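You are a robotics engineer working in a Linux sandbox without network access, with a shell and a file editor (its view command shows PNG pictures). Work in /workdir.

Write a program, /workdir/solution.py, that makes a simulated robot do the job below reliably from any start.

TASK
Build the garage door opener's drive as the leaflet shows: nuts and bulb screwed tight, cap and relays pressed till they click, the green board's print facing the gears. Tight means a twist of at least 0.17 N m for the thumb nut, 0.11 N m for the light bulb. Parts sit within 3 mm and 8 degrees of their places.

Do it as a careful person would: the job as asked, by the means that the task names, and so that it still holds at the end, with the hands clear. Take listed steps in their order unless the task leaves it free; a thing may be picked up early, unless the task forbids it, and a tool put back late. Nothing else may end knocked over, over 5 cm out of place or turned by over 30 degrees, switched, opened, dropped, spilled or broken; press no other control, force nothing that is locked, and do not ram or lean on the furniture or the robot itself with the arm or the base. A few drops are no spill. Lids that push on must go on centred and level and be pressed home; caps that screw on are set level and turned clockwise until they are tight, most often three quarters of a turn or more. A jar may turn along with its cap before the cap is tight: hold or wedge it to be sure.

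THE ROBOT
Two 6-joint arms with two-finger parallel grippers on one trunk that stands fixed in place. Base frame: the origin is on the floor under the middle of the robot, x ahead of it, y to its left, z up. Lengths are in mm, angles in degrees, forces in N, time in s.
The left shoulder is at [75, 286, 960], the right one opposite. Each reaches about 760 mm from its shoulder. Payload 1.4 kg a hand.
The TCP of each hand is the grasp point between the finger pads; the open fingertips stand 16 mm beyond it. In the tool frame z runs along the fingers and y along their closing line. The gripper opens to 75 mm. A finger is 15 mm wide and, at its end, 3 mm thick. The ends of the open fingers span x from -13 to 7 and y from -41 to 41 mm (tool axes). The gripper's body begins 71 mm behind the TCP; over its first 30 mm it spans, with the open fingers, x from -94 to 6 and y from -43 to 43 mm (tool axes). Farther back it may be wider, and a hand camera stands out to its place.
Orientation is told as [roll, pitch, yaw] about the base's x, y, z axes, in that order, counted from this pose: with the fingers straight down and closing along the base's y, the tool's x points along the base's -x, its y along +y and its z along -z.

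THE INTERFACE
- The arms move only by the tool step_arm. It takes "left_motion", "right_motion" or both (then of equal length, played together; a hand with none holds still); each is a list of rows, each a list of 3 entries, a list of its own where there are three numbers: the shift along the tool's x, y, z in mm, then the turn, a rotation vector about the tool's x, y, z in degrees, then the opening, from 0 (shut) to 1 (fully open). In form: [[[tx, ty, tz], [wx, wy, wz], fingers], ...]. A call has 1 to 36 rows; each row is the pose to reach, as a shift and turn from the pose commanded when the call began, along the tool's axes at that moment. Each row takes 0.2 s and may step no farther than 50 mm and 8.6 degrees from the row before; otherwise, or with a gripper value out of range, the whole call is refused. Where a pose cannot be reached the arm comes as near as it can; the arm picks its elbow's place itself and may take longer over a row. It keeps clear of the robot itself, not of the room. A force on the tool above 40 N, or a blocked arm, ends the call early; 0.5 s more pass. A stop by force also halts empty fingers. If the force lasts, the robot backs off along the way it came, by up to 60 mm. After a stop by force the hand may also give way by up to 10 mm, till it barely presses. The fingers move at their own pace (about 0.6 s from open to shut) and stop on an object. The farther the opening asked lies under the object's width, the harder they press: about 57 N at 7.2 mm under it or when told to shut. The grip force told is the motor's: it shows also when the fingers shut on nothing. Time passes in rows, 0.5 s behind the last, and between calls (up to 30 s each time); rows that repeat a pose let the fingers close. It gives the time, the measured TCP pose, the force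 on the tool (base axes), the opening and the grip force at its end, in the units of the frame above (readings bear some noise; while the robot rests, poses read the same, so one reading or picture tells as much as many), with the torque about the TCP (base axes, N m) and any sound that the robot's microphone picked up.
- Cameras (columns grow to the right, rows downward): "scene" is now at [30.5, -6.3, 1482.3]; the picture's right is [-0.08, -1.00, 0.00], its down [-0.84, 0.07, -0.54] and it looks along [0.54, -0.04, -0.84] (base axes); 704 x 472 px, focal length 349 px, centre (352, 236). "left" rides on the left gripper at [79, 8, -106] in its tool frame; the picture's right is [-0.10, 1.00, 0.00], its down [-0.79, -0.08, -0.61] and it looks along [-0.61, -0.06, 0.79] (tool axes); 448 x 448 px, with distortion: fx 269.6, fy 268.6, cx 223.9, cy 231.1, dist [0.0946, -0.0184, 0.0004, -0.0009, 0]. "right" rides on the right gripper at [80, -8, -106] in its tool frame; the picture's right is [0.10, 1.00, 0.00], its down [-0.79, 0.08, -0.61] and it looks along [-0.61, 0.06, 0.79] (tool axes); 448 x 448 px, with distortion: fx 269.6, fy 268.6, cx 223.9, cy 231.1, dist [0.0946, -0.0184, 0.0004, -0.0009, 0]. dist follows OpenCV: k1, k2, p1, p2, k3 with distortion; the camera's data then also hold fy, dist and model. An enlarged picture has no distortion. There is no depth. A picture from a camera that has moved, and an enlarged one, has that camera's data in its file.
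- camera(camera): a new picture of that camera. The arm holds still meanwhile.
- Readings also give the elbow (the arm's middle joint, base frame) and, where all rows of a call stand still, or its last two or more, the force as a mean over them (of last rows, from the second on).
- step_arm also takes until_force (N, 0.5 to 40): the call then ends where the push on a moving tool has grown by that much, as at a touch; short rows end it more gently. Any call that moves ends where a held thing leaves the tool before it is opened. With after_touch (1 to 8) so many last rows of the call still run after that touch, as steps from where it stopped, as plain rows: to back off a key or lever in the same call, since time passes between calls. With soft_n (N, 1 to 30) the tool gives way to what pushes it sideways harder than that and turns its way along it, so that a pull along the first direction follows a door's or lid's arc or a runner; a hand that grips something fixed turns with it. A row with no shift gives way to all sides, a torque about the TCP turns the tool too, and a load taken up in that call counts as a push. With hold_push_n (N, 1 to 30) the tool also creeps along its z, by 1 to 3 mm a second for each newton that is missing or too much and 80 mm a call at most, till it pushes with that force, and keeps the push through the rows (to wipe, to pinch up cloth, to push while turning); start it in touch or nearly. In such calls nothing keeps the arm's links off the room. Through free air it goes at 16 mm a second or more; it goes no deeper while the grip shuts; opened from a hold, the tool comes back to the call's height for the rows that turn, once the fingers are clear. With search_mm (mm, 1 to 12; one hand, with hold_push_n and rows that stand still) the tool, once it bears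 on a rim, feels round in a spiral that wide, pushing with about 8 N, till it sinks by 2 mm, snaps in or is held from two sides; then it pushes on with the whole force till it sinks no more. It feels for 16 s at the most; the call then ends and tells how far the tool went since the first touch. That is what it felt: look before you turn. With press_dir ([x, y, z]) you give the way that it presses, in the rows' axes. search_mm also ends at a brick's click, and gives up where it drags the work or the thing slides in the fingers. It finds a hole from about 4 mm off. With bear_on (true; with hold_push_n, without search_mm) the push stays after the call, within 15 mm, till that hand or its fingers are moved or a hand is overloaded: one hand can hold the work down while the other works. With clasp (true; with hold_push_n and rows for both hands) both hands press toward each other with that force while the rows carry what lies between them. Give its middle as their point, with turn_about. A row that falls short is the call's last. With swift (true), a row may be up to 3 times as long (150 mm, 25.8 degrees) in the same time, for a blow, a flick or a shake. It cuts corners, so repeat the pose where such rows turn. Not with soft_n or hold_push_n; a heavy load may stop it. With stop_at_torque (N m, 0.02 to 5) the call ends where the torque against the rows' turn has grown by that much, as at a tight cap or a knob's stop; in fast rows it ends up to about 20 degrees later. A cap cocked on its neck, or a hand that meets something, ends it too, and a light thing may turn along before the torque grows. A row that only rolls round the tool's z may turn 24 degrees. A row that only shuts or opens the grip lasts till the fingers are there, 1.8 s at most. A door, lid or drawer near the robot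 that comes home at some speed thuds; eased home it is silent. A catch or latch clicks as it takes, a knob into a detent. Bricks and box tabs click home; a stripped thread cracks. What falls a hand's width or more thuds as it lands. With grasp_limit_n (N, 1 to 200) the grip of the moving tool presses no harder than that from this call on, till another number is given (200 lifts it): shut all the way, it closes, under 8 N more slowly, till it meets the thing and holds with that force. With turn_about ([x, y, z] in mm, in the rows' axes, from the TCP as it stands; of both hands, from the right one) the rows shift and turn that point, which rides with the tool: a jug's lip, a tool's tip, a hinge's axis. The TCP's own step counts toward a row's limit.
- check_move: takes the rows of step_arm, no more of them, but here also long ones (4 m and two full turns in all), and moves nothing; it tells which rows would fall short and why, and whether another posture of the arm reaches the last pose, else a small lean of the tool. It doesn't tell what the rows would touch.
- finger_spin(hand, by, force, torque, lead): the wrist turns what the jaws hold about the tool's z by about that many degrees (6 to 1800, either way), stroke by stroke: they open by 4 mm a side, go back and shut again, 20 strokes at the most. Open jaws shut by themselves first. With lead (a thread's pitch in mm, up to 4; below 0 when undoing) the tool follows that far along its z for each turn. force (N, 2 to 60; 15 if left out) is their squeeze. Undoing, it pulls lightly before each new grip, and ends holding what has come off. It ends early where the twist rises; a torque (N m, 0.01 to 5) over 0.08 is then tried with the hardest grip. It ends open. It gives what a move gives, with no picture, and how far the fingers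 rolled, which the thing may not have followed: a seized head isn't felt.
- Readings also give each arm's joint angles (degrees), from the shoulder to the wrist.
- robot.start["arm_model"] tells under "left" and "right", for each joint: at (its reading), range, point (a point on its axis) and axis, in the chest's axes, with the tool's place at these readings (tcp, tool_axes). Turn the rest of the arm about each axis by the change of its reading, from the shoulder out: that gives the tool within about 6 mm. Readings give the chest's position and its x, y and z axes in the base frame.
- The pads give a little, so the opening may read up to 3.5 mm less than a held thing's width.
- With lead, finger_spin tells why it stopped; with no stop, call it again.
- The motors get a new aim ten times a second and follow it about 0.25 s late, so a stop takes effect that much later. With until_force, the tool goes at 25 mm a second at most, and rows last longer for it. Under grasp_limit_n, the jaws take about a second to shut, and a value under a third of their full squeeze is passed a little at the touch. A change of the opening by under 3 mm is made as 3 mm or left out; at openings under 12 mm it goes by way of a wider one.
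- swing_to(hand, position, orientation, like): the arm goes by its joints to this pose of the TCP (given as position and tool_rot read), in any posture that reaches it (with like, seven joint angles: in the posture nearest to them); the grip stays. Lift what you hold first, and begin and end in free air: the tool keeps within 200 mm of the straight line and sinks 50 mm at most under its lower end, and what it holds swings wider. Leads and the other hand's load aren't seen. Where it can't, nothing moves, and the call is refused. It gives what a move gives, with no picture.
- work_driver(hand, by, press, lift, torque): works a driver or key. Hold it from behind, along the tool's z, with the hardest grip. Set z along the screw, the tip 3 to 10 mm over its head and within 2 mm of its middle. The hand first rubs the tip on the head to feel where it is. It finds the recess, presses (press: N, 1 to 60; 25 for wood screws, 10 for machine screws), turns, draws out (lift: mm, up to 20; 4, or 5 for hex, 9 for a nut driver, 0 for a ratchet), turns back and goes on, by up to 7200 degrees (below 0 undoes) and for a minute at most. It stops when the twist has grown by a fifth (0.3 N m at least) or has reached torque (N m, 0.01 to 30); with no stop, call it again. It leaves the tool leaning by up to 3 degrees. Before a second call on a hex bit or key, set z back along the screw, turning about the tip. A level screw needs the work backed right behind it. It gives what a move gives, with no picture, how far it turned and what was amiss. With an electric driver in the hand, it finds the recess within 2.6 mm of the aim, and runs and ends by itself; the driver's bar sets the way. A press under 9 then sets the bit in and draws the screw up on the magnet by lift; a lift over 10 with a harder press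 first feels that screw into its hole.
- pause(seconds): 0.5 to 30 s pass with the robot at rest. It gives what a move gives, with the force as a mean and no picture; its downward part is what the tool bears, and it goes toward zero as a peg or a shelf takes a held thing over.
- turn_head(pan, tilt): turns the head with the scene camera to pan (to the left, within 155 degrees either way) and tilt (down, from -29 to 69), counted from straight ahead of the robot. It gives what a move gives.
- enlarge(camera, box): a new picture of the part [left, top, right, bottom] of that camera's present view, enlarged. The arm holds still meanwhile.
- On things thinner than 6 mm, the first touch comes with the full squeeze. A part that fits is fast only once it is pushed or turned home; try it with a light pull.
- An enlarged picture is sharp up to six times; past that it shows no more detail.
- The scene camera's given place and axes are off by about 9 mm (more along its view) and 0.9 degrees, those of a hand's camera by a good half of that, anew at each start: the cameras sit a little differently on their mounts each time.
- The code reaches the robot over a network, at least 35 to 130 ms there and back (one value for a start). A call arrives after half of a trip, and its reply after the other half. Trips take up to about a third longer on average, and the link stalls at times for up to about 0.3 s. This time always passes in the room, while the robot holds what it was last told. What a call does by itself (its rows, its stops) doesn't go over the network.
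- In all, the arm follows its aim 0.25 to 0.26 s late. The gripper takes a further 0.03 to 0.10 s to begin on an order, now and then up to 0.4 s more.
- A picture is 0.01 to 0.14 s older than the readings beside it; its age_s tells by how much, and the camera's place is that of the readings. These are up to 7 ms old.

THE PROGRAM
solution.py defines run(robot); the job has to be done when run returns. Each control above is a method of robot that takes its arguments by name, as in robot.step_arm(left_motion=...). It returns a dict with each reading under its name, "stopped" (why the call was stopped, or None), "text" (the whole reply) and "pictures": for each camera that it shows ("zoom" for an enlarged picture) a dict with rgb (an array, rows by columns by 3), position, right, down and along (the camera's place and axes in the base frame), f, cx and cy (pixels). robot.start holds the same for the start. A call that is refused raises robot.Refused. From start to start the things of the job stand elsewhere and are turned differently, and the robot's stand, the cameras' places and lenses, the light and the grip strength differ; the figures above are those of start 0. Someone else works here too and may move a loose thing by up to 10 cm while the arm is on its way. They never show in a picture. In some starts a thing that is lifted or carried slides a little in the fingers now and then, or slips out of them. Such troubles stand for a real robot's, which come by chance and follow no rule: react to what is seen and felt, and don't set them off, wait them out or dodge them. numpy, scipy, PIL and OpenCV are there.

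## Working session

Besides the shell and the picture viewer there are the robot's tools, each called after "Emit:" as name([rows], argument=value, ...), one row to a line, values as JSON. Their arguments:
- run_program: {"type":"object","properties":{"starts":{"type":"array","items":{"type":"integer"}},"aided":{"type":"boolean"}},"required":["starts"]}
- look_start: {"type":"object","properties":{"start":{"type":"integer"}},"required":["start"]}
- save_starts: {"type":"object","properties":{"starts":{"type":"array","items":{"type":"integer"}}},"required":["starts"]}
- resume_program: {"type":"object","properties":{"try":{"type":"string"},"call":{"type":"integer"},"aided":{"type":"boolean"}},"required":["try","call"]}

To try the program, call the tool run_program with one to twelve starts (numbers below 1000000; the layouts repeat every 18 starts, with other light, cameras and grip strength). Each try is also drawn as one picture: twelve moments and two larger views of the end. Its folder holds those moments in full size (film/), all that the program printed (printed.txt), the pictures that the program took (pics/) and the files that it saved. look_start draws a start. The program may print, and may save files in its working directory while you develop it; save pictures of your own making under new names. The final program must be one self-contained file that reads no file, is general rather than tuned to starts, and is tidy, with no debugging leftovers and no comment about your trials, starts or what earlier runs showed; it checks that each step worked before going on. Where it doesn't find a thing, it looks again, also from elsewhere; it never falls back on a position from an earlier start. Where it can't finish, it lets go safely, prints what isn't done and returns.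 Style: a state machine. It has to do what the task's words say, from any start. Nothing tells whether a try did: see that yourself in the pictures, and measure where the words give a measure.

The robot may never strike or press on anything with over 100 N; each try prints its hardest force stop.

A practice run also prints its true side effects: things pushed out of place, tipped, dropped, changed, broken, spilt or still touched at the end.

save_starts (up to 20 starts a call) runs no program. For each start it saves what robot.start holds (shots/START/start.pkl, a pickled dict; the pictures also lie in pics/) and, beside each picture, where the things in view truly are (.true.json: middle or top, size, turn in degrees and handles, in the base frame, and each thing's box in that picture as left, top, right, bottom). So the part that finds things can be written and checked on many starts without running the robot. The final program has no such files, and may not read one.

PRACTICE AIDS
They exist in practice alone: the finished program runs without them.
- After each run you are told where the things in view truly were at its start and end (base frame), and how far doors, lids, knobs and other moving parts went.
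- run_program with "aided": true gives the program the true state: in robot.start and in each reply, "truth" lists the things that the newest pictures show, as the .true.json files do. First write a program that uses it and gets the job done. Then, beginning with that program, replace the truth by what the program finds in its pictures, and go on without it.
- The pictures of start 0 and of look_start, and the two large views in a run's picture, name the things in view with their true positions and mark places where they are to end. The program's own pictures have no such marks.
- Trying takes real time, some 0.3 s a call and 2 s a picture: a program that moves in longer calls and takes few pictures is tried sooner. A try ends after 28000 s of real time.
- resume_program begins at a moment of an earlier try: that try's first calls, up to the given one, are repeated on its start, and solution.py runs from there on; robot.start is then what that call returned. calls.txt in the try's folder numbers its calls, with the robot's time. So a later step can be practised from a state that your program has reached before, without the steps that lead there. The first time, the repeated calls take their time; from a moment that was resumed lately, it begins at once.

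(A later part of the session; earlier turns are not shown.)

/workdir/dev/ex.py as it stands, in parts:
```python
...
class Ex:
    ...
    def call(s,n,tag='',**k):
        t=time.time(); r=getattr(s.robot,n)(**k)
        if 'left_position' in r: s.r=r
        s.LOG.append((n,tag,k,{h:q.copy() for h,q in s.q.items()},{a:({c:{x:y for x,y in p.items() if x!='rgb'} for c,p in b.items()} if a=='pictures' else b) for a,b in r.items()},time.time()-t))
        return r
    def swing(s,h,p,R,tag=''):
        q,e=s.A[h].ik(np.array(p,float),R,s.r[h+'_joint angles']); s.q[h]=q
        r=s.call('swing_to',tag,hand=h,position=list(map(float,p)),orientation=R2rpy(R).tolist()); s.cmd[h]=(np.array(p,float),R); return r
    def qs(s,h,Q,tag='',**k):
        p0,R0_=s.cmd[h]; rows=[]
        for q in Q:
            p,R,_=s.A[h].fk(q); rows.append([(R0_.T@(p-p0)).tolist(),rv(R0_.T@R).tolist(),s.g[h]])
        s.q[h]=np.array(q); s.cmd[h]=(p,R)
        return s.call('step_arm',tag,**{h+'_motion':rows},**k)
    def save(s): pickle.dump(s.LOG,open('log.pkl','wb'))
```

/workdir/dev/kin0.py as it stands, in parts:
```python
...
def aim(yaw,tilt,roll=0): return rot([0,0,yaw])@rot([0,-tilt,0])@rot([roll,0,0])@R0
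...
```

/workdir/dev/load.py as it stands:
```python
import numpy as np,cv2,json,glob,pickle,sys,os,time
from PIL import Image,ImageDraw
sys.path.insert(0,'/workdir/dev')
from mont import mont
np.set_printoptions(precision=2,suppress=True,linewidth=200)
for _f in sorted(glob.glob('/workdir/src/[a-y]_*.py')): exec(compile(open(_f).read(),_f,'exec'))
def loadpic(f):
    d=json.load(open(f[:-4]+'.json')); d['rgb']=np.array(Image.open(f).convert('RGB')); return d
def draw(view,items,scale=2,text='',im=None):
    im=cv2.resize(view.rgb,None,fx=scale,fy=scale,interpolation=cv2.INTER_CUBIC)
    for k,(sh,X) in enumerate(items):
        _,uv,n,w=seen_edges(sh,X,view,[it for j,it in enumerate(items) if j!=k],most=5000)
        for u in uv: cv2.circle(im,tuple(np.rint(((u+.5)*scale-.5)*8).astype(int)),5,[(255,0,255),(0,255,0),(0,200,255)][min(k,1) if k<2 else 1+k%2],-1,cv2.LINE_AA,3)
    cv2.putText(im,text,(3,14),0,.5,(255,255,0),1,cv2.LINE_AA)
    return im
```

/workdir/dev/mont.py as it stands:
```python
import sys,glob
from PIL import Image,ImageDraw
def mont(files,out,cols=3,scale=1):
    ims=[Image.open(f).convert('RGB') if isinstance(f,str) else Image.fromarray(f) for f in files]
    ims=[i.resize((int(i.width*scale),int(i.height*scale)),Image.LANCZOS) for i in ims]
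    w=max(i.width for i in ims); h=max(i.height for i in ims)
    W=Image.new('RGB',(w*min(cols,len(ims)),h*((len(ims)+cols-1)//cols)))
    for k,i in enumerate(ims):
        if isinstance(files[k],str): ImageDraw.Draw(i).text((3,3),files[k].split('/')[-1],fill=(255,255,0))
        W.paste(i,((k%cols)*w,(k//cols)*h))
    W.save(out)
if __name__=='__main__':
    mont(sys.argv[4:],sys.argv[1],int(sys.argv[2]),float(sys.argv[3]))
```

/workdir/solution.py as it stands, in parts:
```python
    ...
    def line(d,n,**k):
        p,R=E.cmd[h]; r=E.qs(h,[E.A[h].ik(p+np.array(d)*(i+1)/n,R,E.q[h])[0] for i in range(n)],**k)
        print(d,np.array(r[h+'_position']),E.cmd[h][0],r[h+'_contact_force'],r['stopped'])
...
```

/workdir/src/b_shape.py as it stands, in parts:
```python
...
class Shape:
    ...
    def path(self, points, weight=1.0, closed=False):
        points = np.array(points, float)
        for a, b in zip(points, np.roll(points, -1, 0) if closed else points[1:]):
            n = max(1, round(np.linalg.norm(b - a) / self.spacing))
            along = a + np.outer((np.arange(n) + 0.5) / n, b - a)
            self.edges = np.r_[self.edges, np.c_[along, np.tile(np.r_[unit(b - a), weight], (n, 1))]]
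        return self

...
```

View /tmp/a.png

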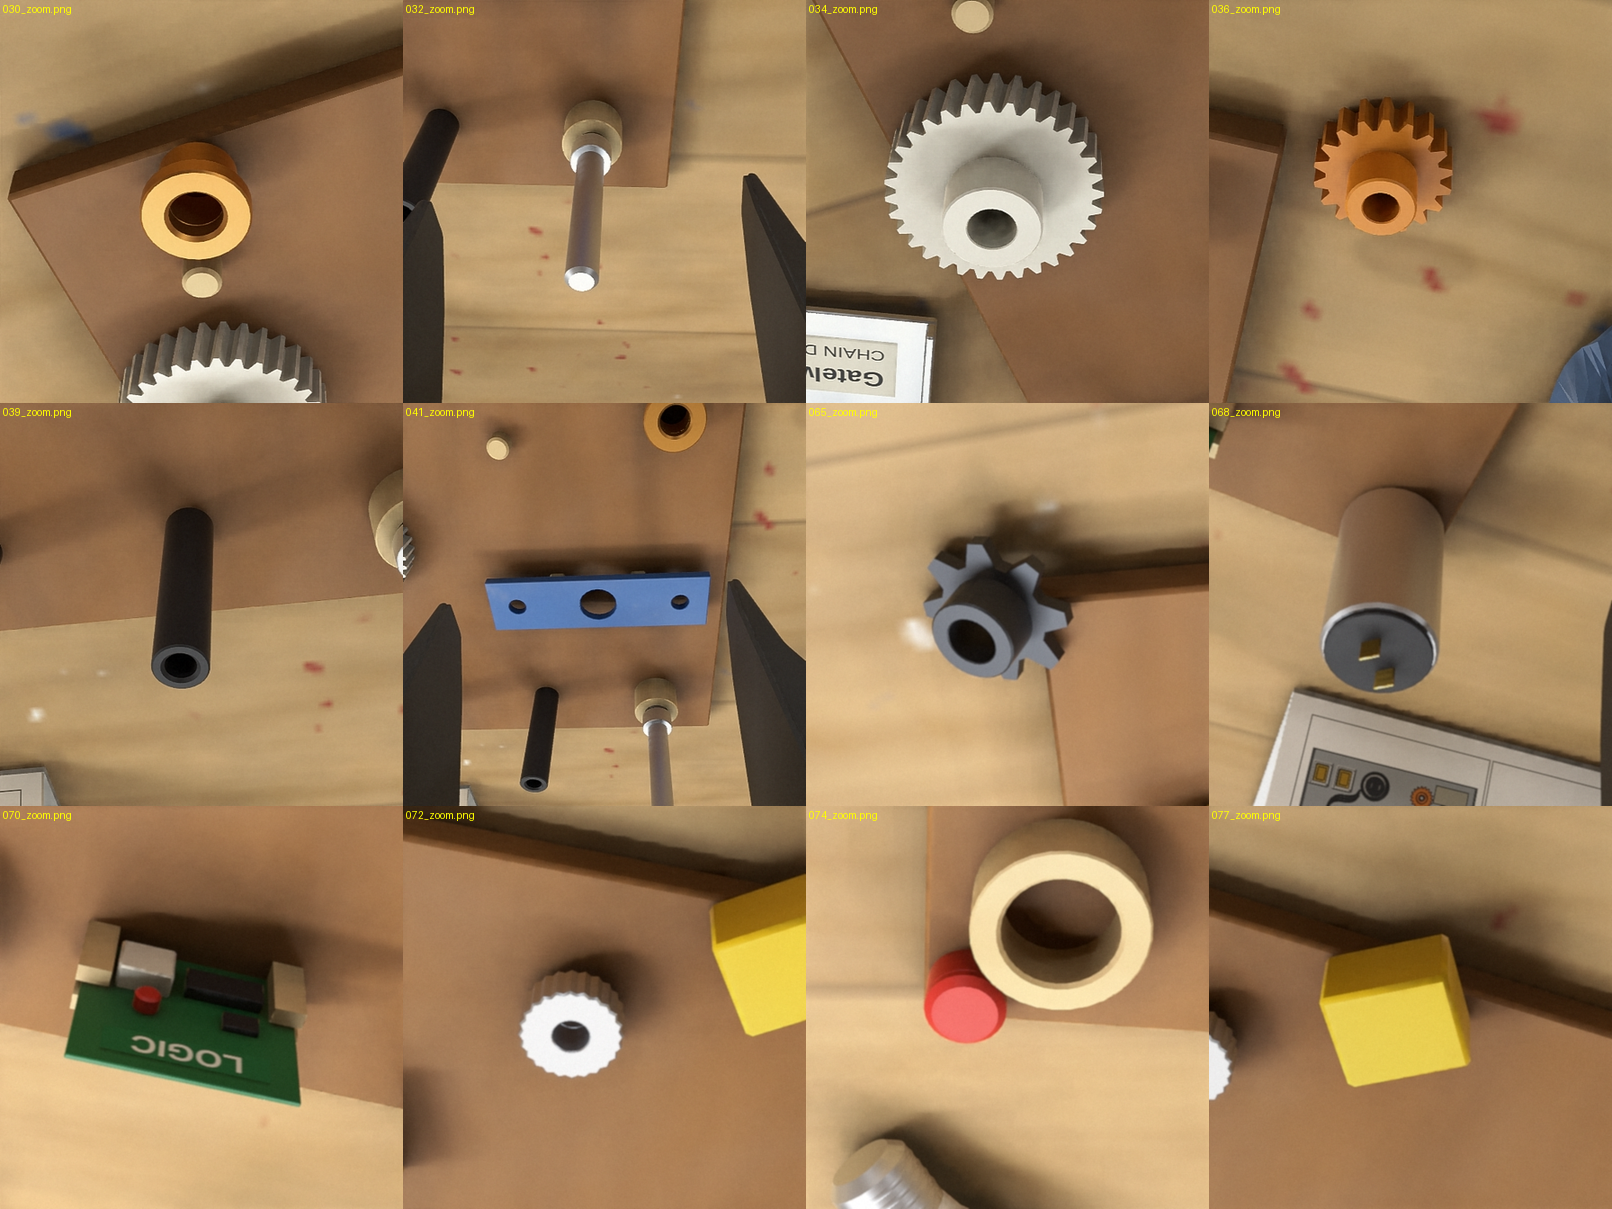

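View /tmp/b.png

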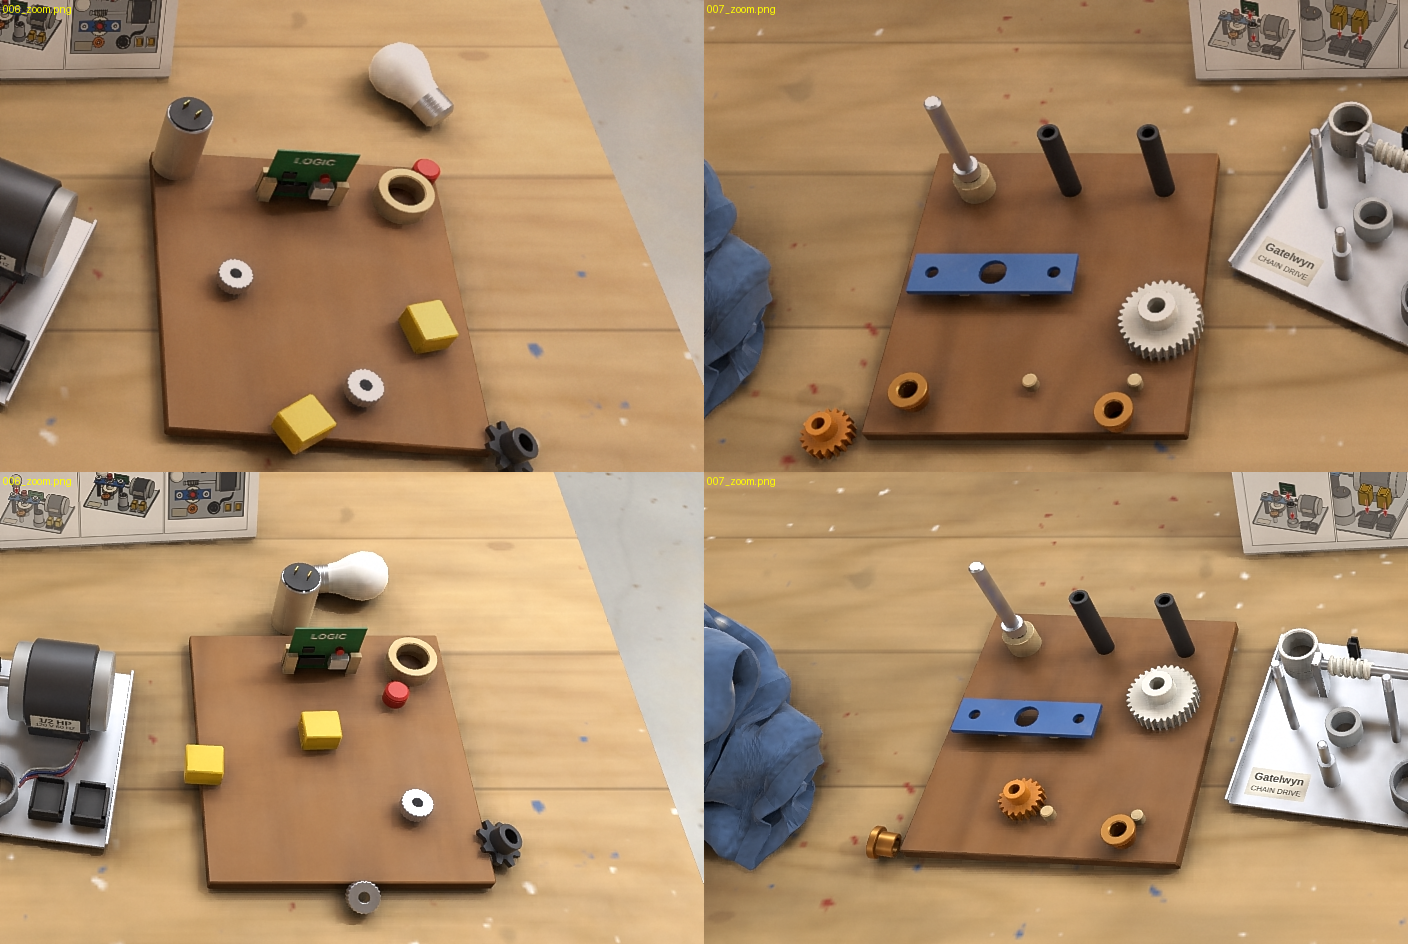

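```bash
cd /workdir/dev; cat > t.py <<'E'
from load import *
ab={'opener chassis':'CH','flanged bushing':'bu','drive shaft':'sh','drive gear':'dg','limit gear':'lg','long spacer':'sp','bearing plate':'pl','chain sprocket':'sk','start capacitor':'ca','logic board':'bo','thumb nut':'nu','shaft cap':'cp','motor relay':'re','light bulb':'bl'}
for s in range(18):
    D={}
    for f in sorted(glob.glob(f'/workdir/shots/{s}/pics/*.true.json')):
        for t in json.load(open(f))['things']: D[(t['name'],tuple(t['centre']))]=t
    o=[]
    for t in D.values():
        n=ab.get(t['name'],t['name']); c=t['centre']
        if n in('CH','pl','bo','ca','bl') or (t['tilt']>3 and n!='re') or (n=='re' and t['tilt']!=90): o.append(f"{n}({c[0]:.0f},{c[1]:.0f},{c[2]:.0f})y{t['yaw']:.0f}"+(f"t{t['tilt']}" if t['tilt']>3 else ''))
    print(s,len(D),' '.join(o))
E
python3 t.py
```

```text
0 16 CH(517,-11,788)y-117 pl(480,305,763)y-90 sk(351,-424,755)y-4t23 ca(592,-226,786)y-142 bo(557,-317,780)y-95
1 16 CH(485,141,788)y-86 bu(349,367,748)y-70t180 lg(398,518,759)y0t39 pl(504,443,763)y-88 ca(543,-3,765)y-32t75 bo(560,-155,780)y-90 nu(607,-273,750)y-169t27 bl(642,-237,759)y-56t79
2 16 CH(536,-65,788)y-92 bu(386,163,748)y28t180 pl(549,256,763)y-92 ca(673,-313,775)y-120 bo(610,-355,780)y-90 nu(458,-232,752)y2t90 cp(547,-202,747)y180t180
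3 16 CH(540,-20,788)y-90 pl(528,290,763)y-86 sk(398,-407,755)y-135t24 ca(589,-212,786)y153 bo(610,-305,780)y-90
4 16 CH(494,92,788)y-99 bu(391,490,751)y131t74 pl(501,401,763)y-93 sk(394,-327,755)y112t25 ca(625,-189,775)y-121 bo(560,-205,780)y-90 nu(349,-211,750)y121t30
5 16 CH(519,-122,788)y-97 pl(537,204,763)y-92 sk(427,-526,756)y95t26 ca(708,-381,775)y61 bo(614,-402,780)y-89 nu(403,-339,751)y-20t49
6 16 CH(542,-19,788)y-84 pl(530,305,763)y-90 ca(710,-259,757)y-85t90 bo(616,-296,780)y-85 nu(432,-190,750)y74t28
7 16 CH(491,-119,788)y-119 pl(530,205,763)y-90 ca(669,-282,775)y-152 bo(610,-405,780)y-90
8 16 CH(499,-76,788)y-94 bu(392,211,751)y-137t74 lg(468,344,756)y-30t22 pl(530,255,763)y-90 ca(712,-278,757)y-87t90 bo(610,-355,780)y-90
9 16 CH(465,167,788)y-4 pl(486,452,763)y-89 ca(598,-95,786)y-133 bo(569,-167,780)y-86 nu(354,-107,750)y-150t29
10 16 CH(505,16,788)y-100 bu(370,328,748)y135t180 pl(530,355,763)y-90 ca(701,-207,757)y90t90 bo(610,-255,780)y-90 cp(526,-375,752)y1t43
11 16 CH(538,-21,788)y-91 pl(530,305,763)y-90 ca(675,-187,775)y66 bo(614,-296,780)y-89 cp(540,-159,747)y37t180
12 16 CH(508,-90,788)y-85 dg(398,279,763)y-85t19 pl(530,255,763)y-90 ca(695,-376,775)y-62 bo(610,-355,780)y-90
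13 16 CH(514,71,788)y-86 bu(367,268,748)y-167t180 dg(397,389,762)y17t19 pl(530,405,763)y-90 ca(705,-171,757)y-90t90 bo(610,-205,780)y-90 nu(461,-327,752)y0t90 nu(401,-90,750)y170t29
14 16 CH(525,59,788)y-87 pl(529,406,763)y-92 ca(700,-215,758)y88t90 bo(610,-205,780)y-90 nu(458,-326,750)y165t28
15 16 CH(533,-45,788)y-90 bu(425,109,748)y-62t180 pl(530,305,763)y-90 sk(405,-241,758)y-26t38 ca(640,-229,786)y176 bo(610,-305,780)y-90 nu(395,-321,752)y93t90
16 16 CH(503,-22,788)y-121 lg(418,384,759)y-153t36 pl(480,305,763)y-90 ca(620,-332,775)y-4 bo(560,-305,780)y-90
17 16 CH(498,41,788)y-98 pl(479,350,763)y-87 sk(369,-297,758)y-14t38 ca(676,-236,757)y-90t90 bo(573,-264,780)y-89 cp(337,-225,747)y-81t180
```

```bash
cd /workdir; ls runs/003_start0/pics/*zoom.png | tr '\n' ' '; python3 dev/mont.py /tmp/a.png 3 0.75 $(ls runs/003_start0/pics/*zoom.png | head -9)
```

```text
runs/003_start0/pics/003_zoom.png runs/003_start0/pics/004_zoom.png runs/003_start0/pics/005_zoom.png runs/003_start0/pics/006_zoom.png runs/003_start0/pics/007_zoom.png runs/003_start0/pics/008_zoom.png runs/003_start0/pics/009_zoom.png runs/003_start0/pics/010_zoom.png runs/003_start0/pics/011_zoom.png runs/003_start0/pics/012_zoom.png 
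```

View /tmp/a.png

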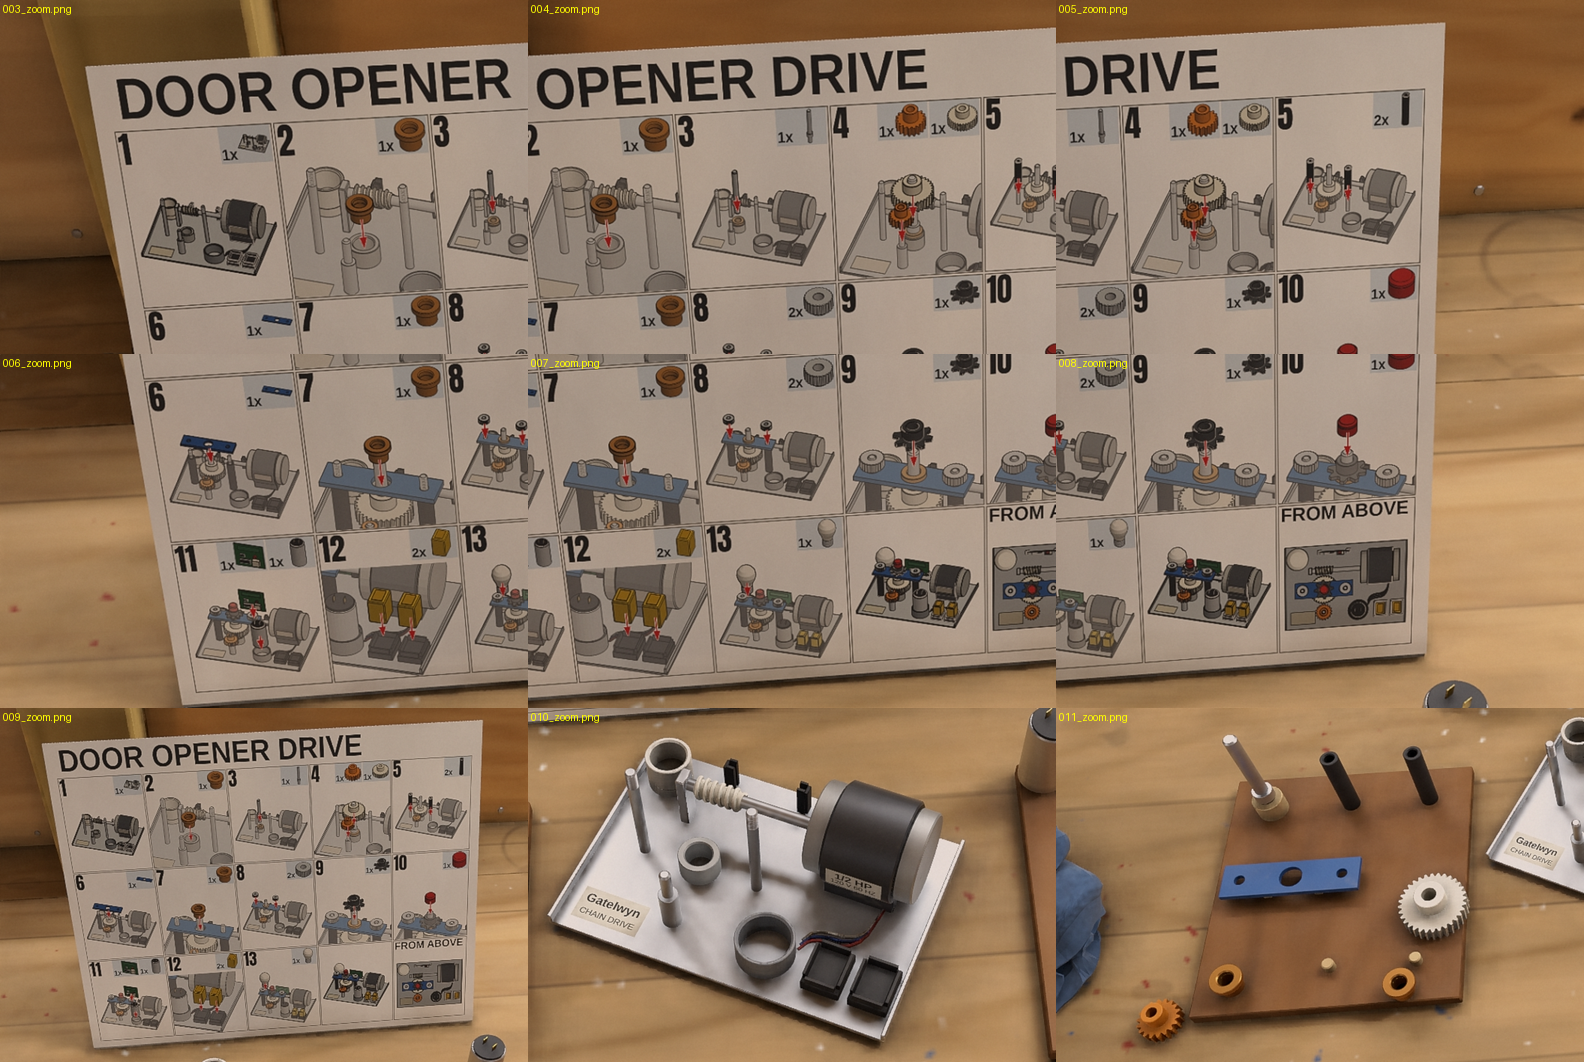

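```bash
cd /workdir; P=runs/006_start2/pics; Q=runs/006_start4/pics; R=runs/006_start9/pics; python3 dev/mont.py /tmp/a.png 4 0.9 $P/027_zoom.png $P/030_zoom.png $Q/032_zoom.png $Q/034_zoom.png $P/072_zoom.png $P/074_zoom.png $P/076_zoom.png $P/078_zoom.png $Q/077_zoom.png $Q/081_zoom.png $R/078_zoom.png $R/069_zoom.png $P/067_zoom.png $P/069_zoom.png $Q/036_zoom.png $Q/070_zoom.png
```

```text
(no output)
```

View /tmp/a.png

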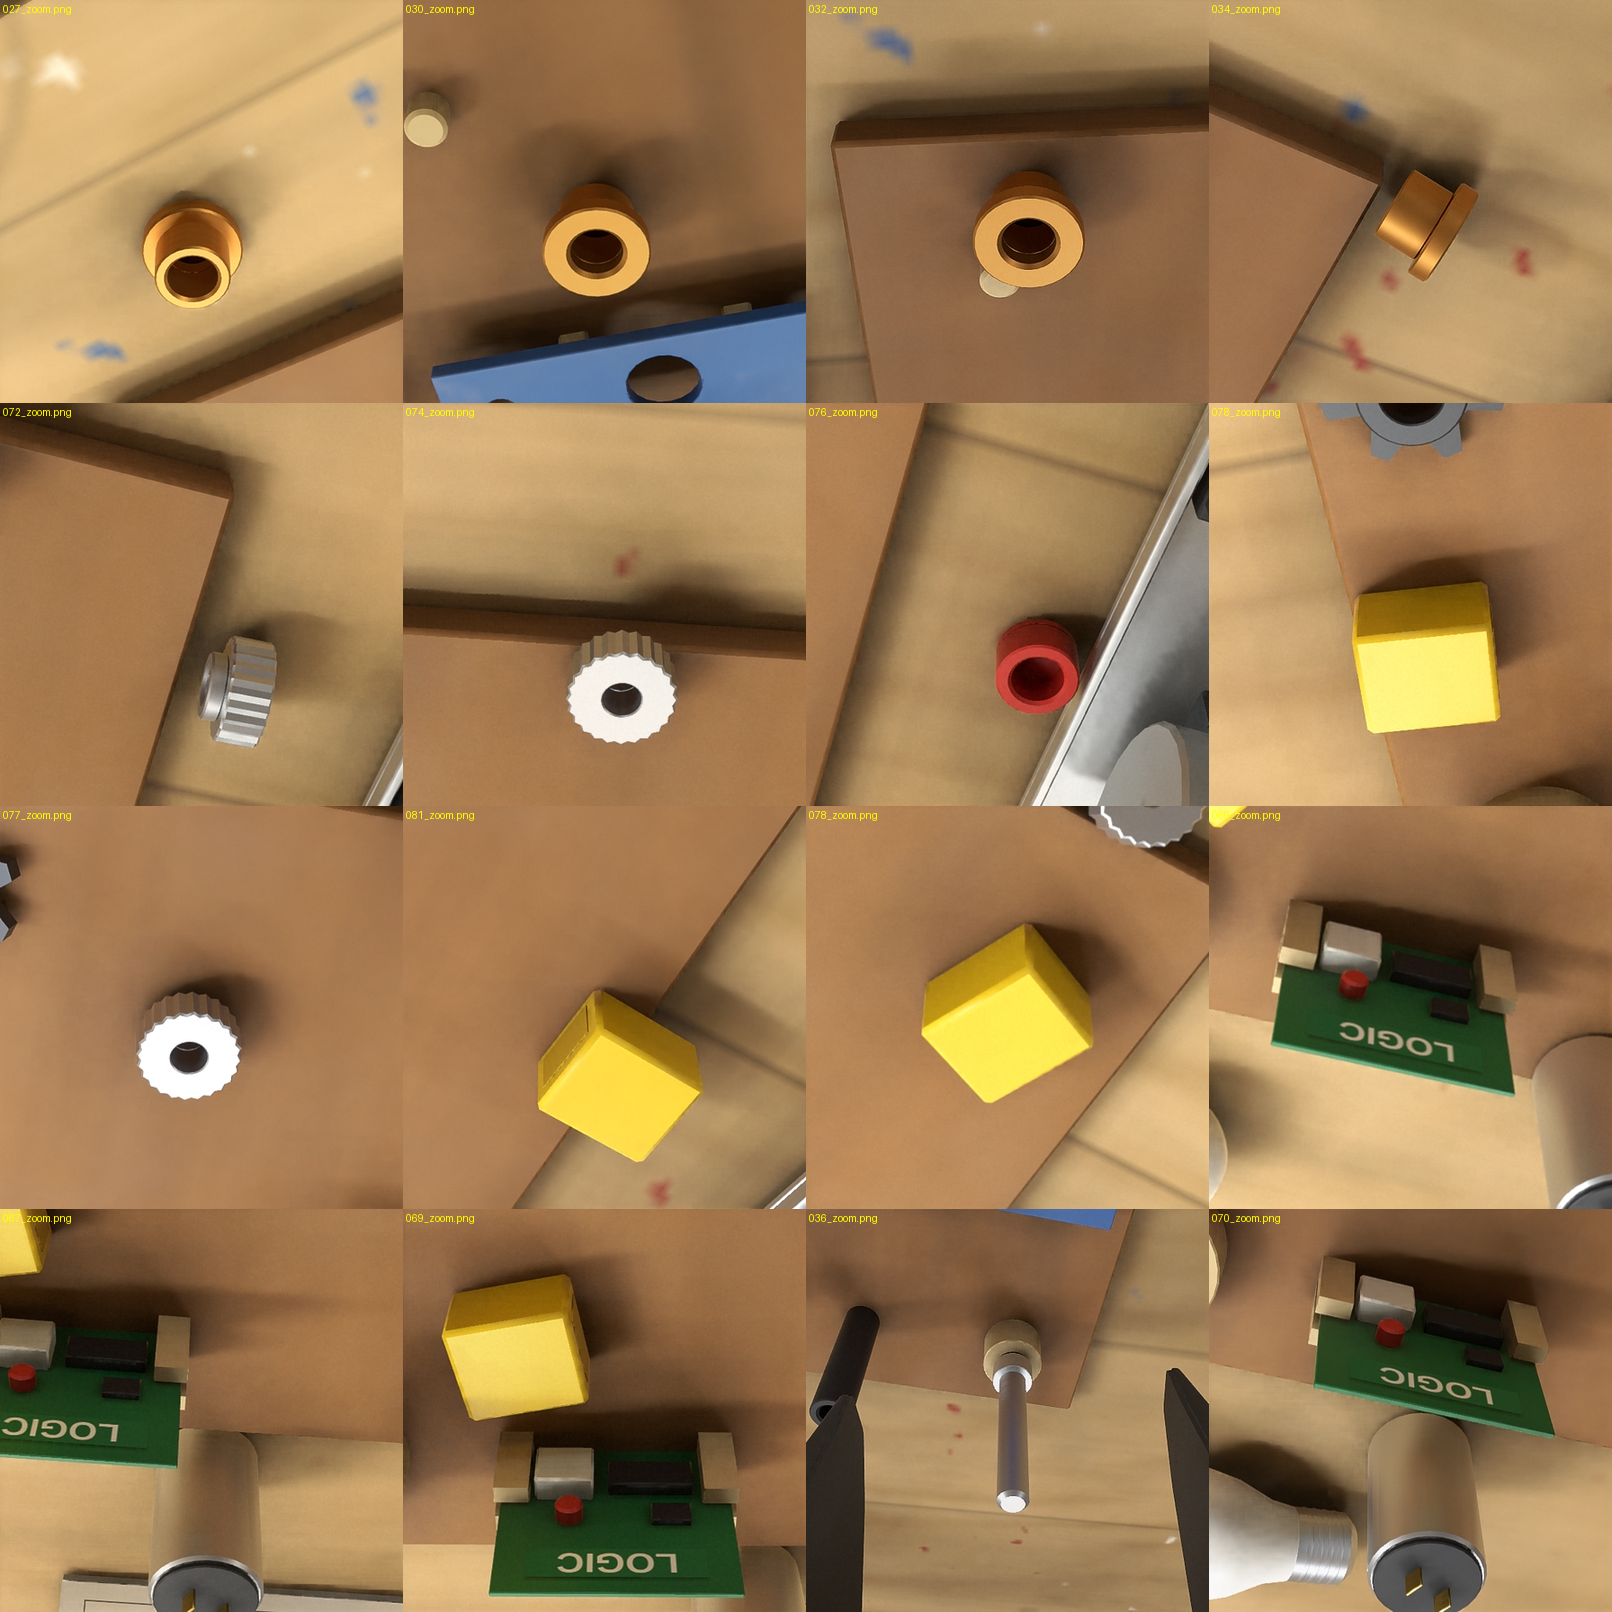

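```bash
cd /workdir/dev; cat > t.py <<'E'
from load import *
P='/workdir/runs/007_start0/pics/'
ims=[]
for n,box in(('010',(130,0,530,330)),('015',(130,0,530,472)),('018',(130,110,530,440))):
    im=np.array(Image.open(P+n+'_zoom.png').convert('RGB')).astype(float)
    im=(255*(im/255)**.55).astype(np.uint8)[box[1]:box[3],box[0]:box[2]]
    im=cv2.resize(im,None,fx=2,fy=2,interpolation=cv2.INTER_CUBIC)
    for u in range(150,530,50): cv2.line(im,((u-box[0])*2,0),((u-box[0])*2,8),(255,0,0)); cv2.putText(im,str(u),((u-box[0])*2-12,20),0,.4,(255,0,0))
    for v in range(0,480,50): cv2.line(im,(0,(v-box[1])*2),(8,(v-box[1])*2),(255,0,0)); cv2.putText(im,str(v),(10,(v-box[1])*2+4),0,.4,(255,0,0))
    ims.append(im)
L=sorted(glob.glob('/workdir/runs/006_start0/pics/*zoom.png'))
im=np.array(Image.open('/workdir/runs/006_start0/pics/000_left.png').convert('RGB')).astype(float)
ims.append(cv2.resize((255*(im/255)**.55).astype(np.uint8)[120:],None,fx=1.78,fy=1.78,interpolation=cv2.INTER_CUBIC))
mont([ims[0],ims[1],ims[2],ims[3]],'/tmp/a.png',2,1)
E
python3 t.py
```

```text
(no output)
```

View /tmp/a.png

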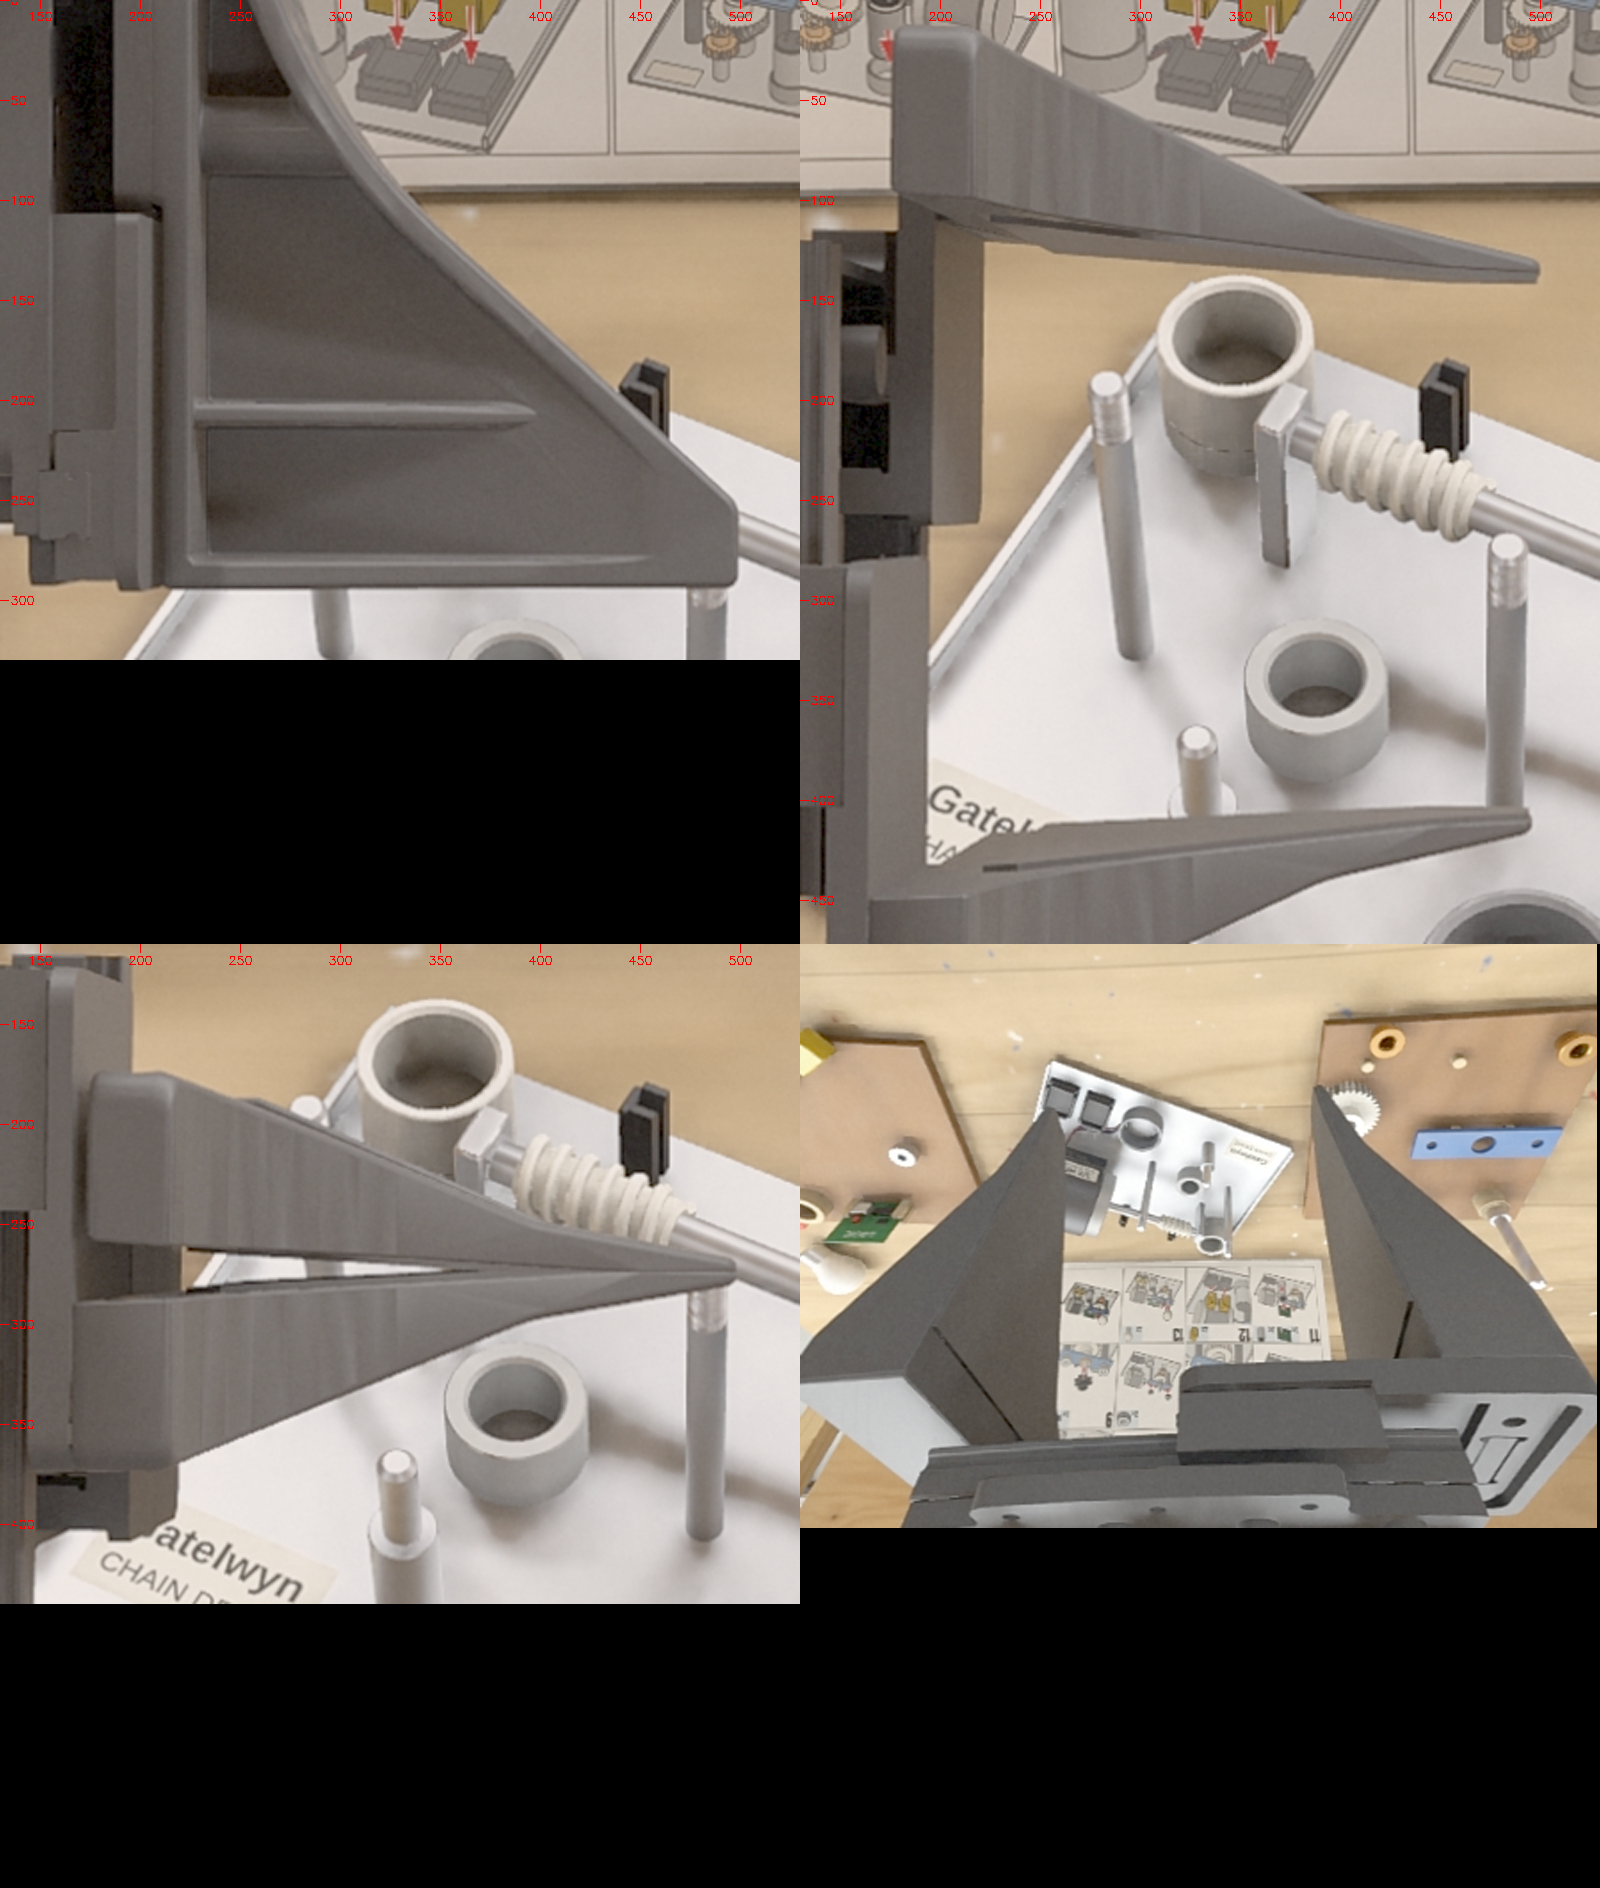

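```bash
cd /workdir
cat > solution.py <<'E'
import sys
sys.path.insert(0,'/workdir/dev')
from ex import *
def run(robot):
    E=Ex(robot)
    E.swing('right',(230,-480,960),aim(-30,0)); E.swing('left',(230,480,960),aim(30,0))
    E.call('turn_head',pan=0,tilt=57)
    r=E.call('camera',camera='scene'); T=r['truth']; pic=r['pictures']['scene']
    def tile(P,w):
        d=np.array(P)-pic['position']; z=d@pic['along']; u,v=d@pic['right']/z*pic['f']+pic['cx'],d@pic['down']/z*pic['f']+pic['cy']
        a=max(w/2/z*pic['f'],58.7); b=a*472/704; u=np.clip(u,a,704-a); v=np.clip(v,b,472-b)
        E.call('enlarge',f'tile{w}',camera='scene',box=[round(u-a),round(v-b),round(u+a),round(v+b)])
    C=[t for t in T if 'chassis' in t['name']][0]['centre']
    tile(C,380)
    for sg in(1,-1):
        tile((510,C[1]+sg*300,760),640)
        for x in(410,610): tile((x,C[1]+sg*300,760),330)
    for h in('left','right'):
        for g in(1,.45):
            E.g[h]=g; E.qs(h,[E.q[h]]*2); E.call('enlarge','finger',camera=h,box=[0,0,448,448])
    E.save()
E
```

```text
(no output)
```

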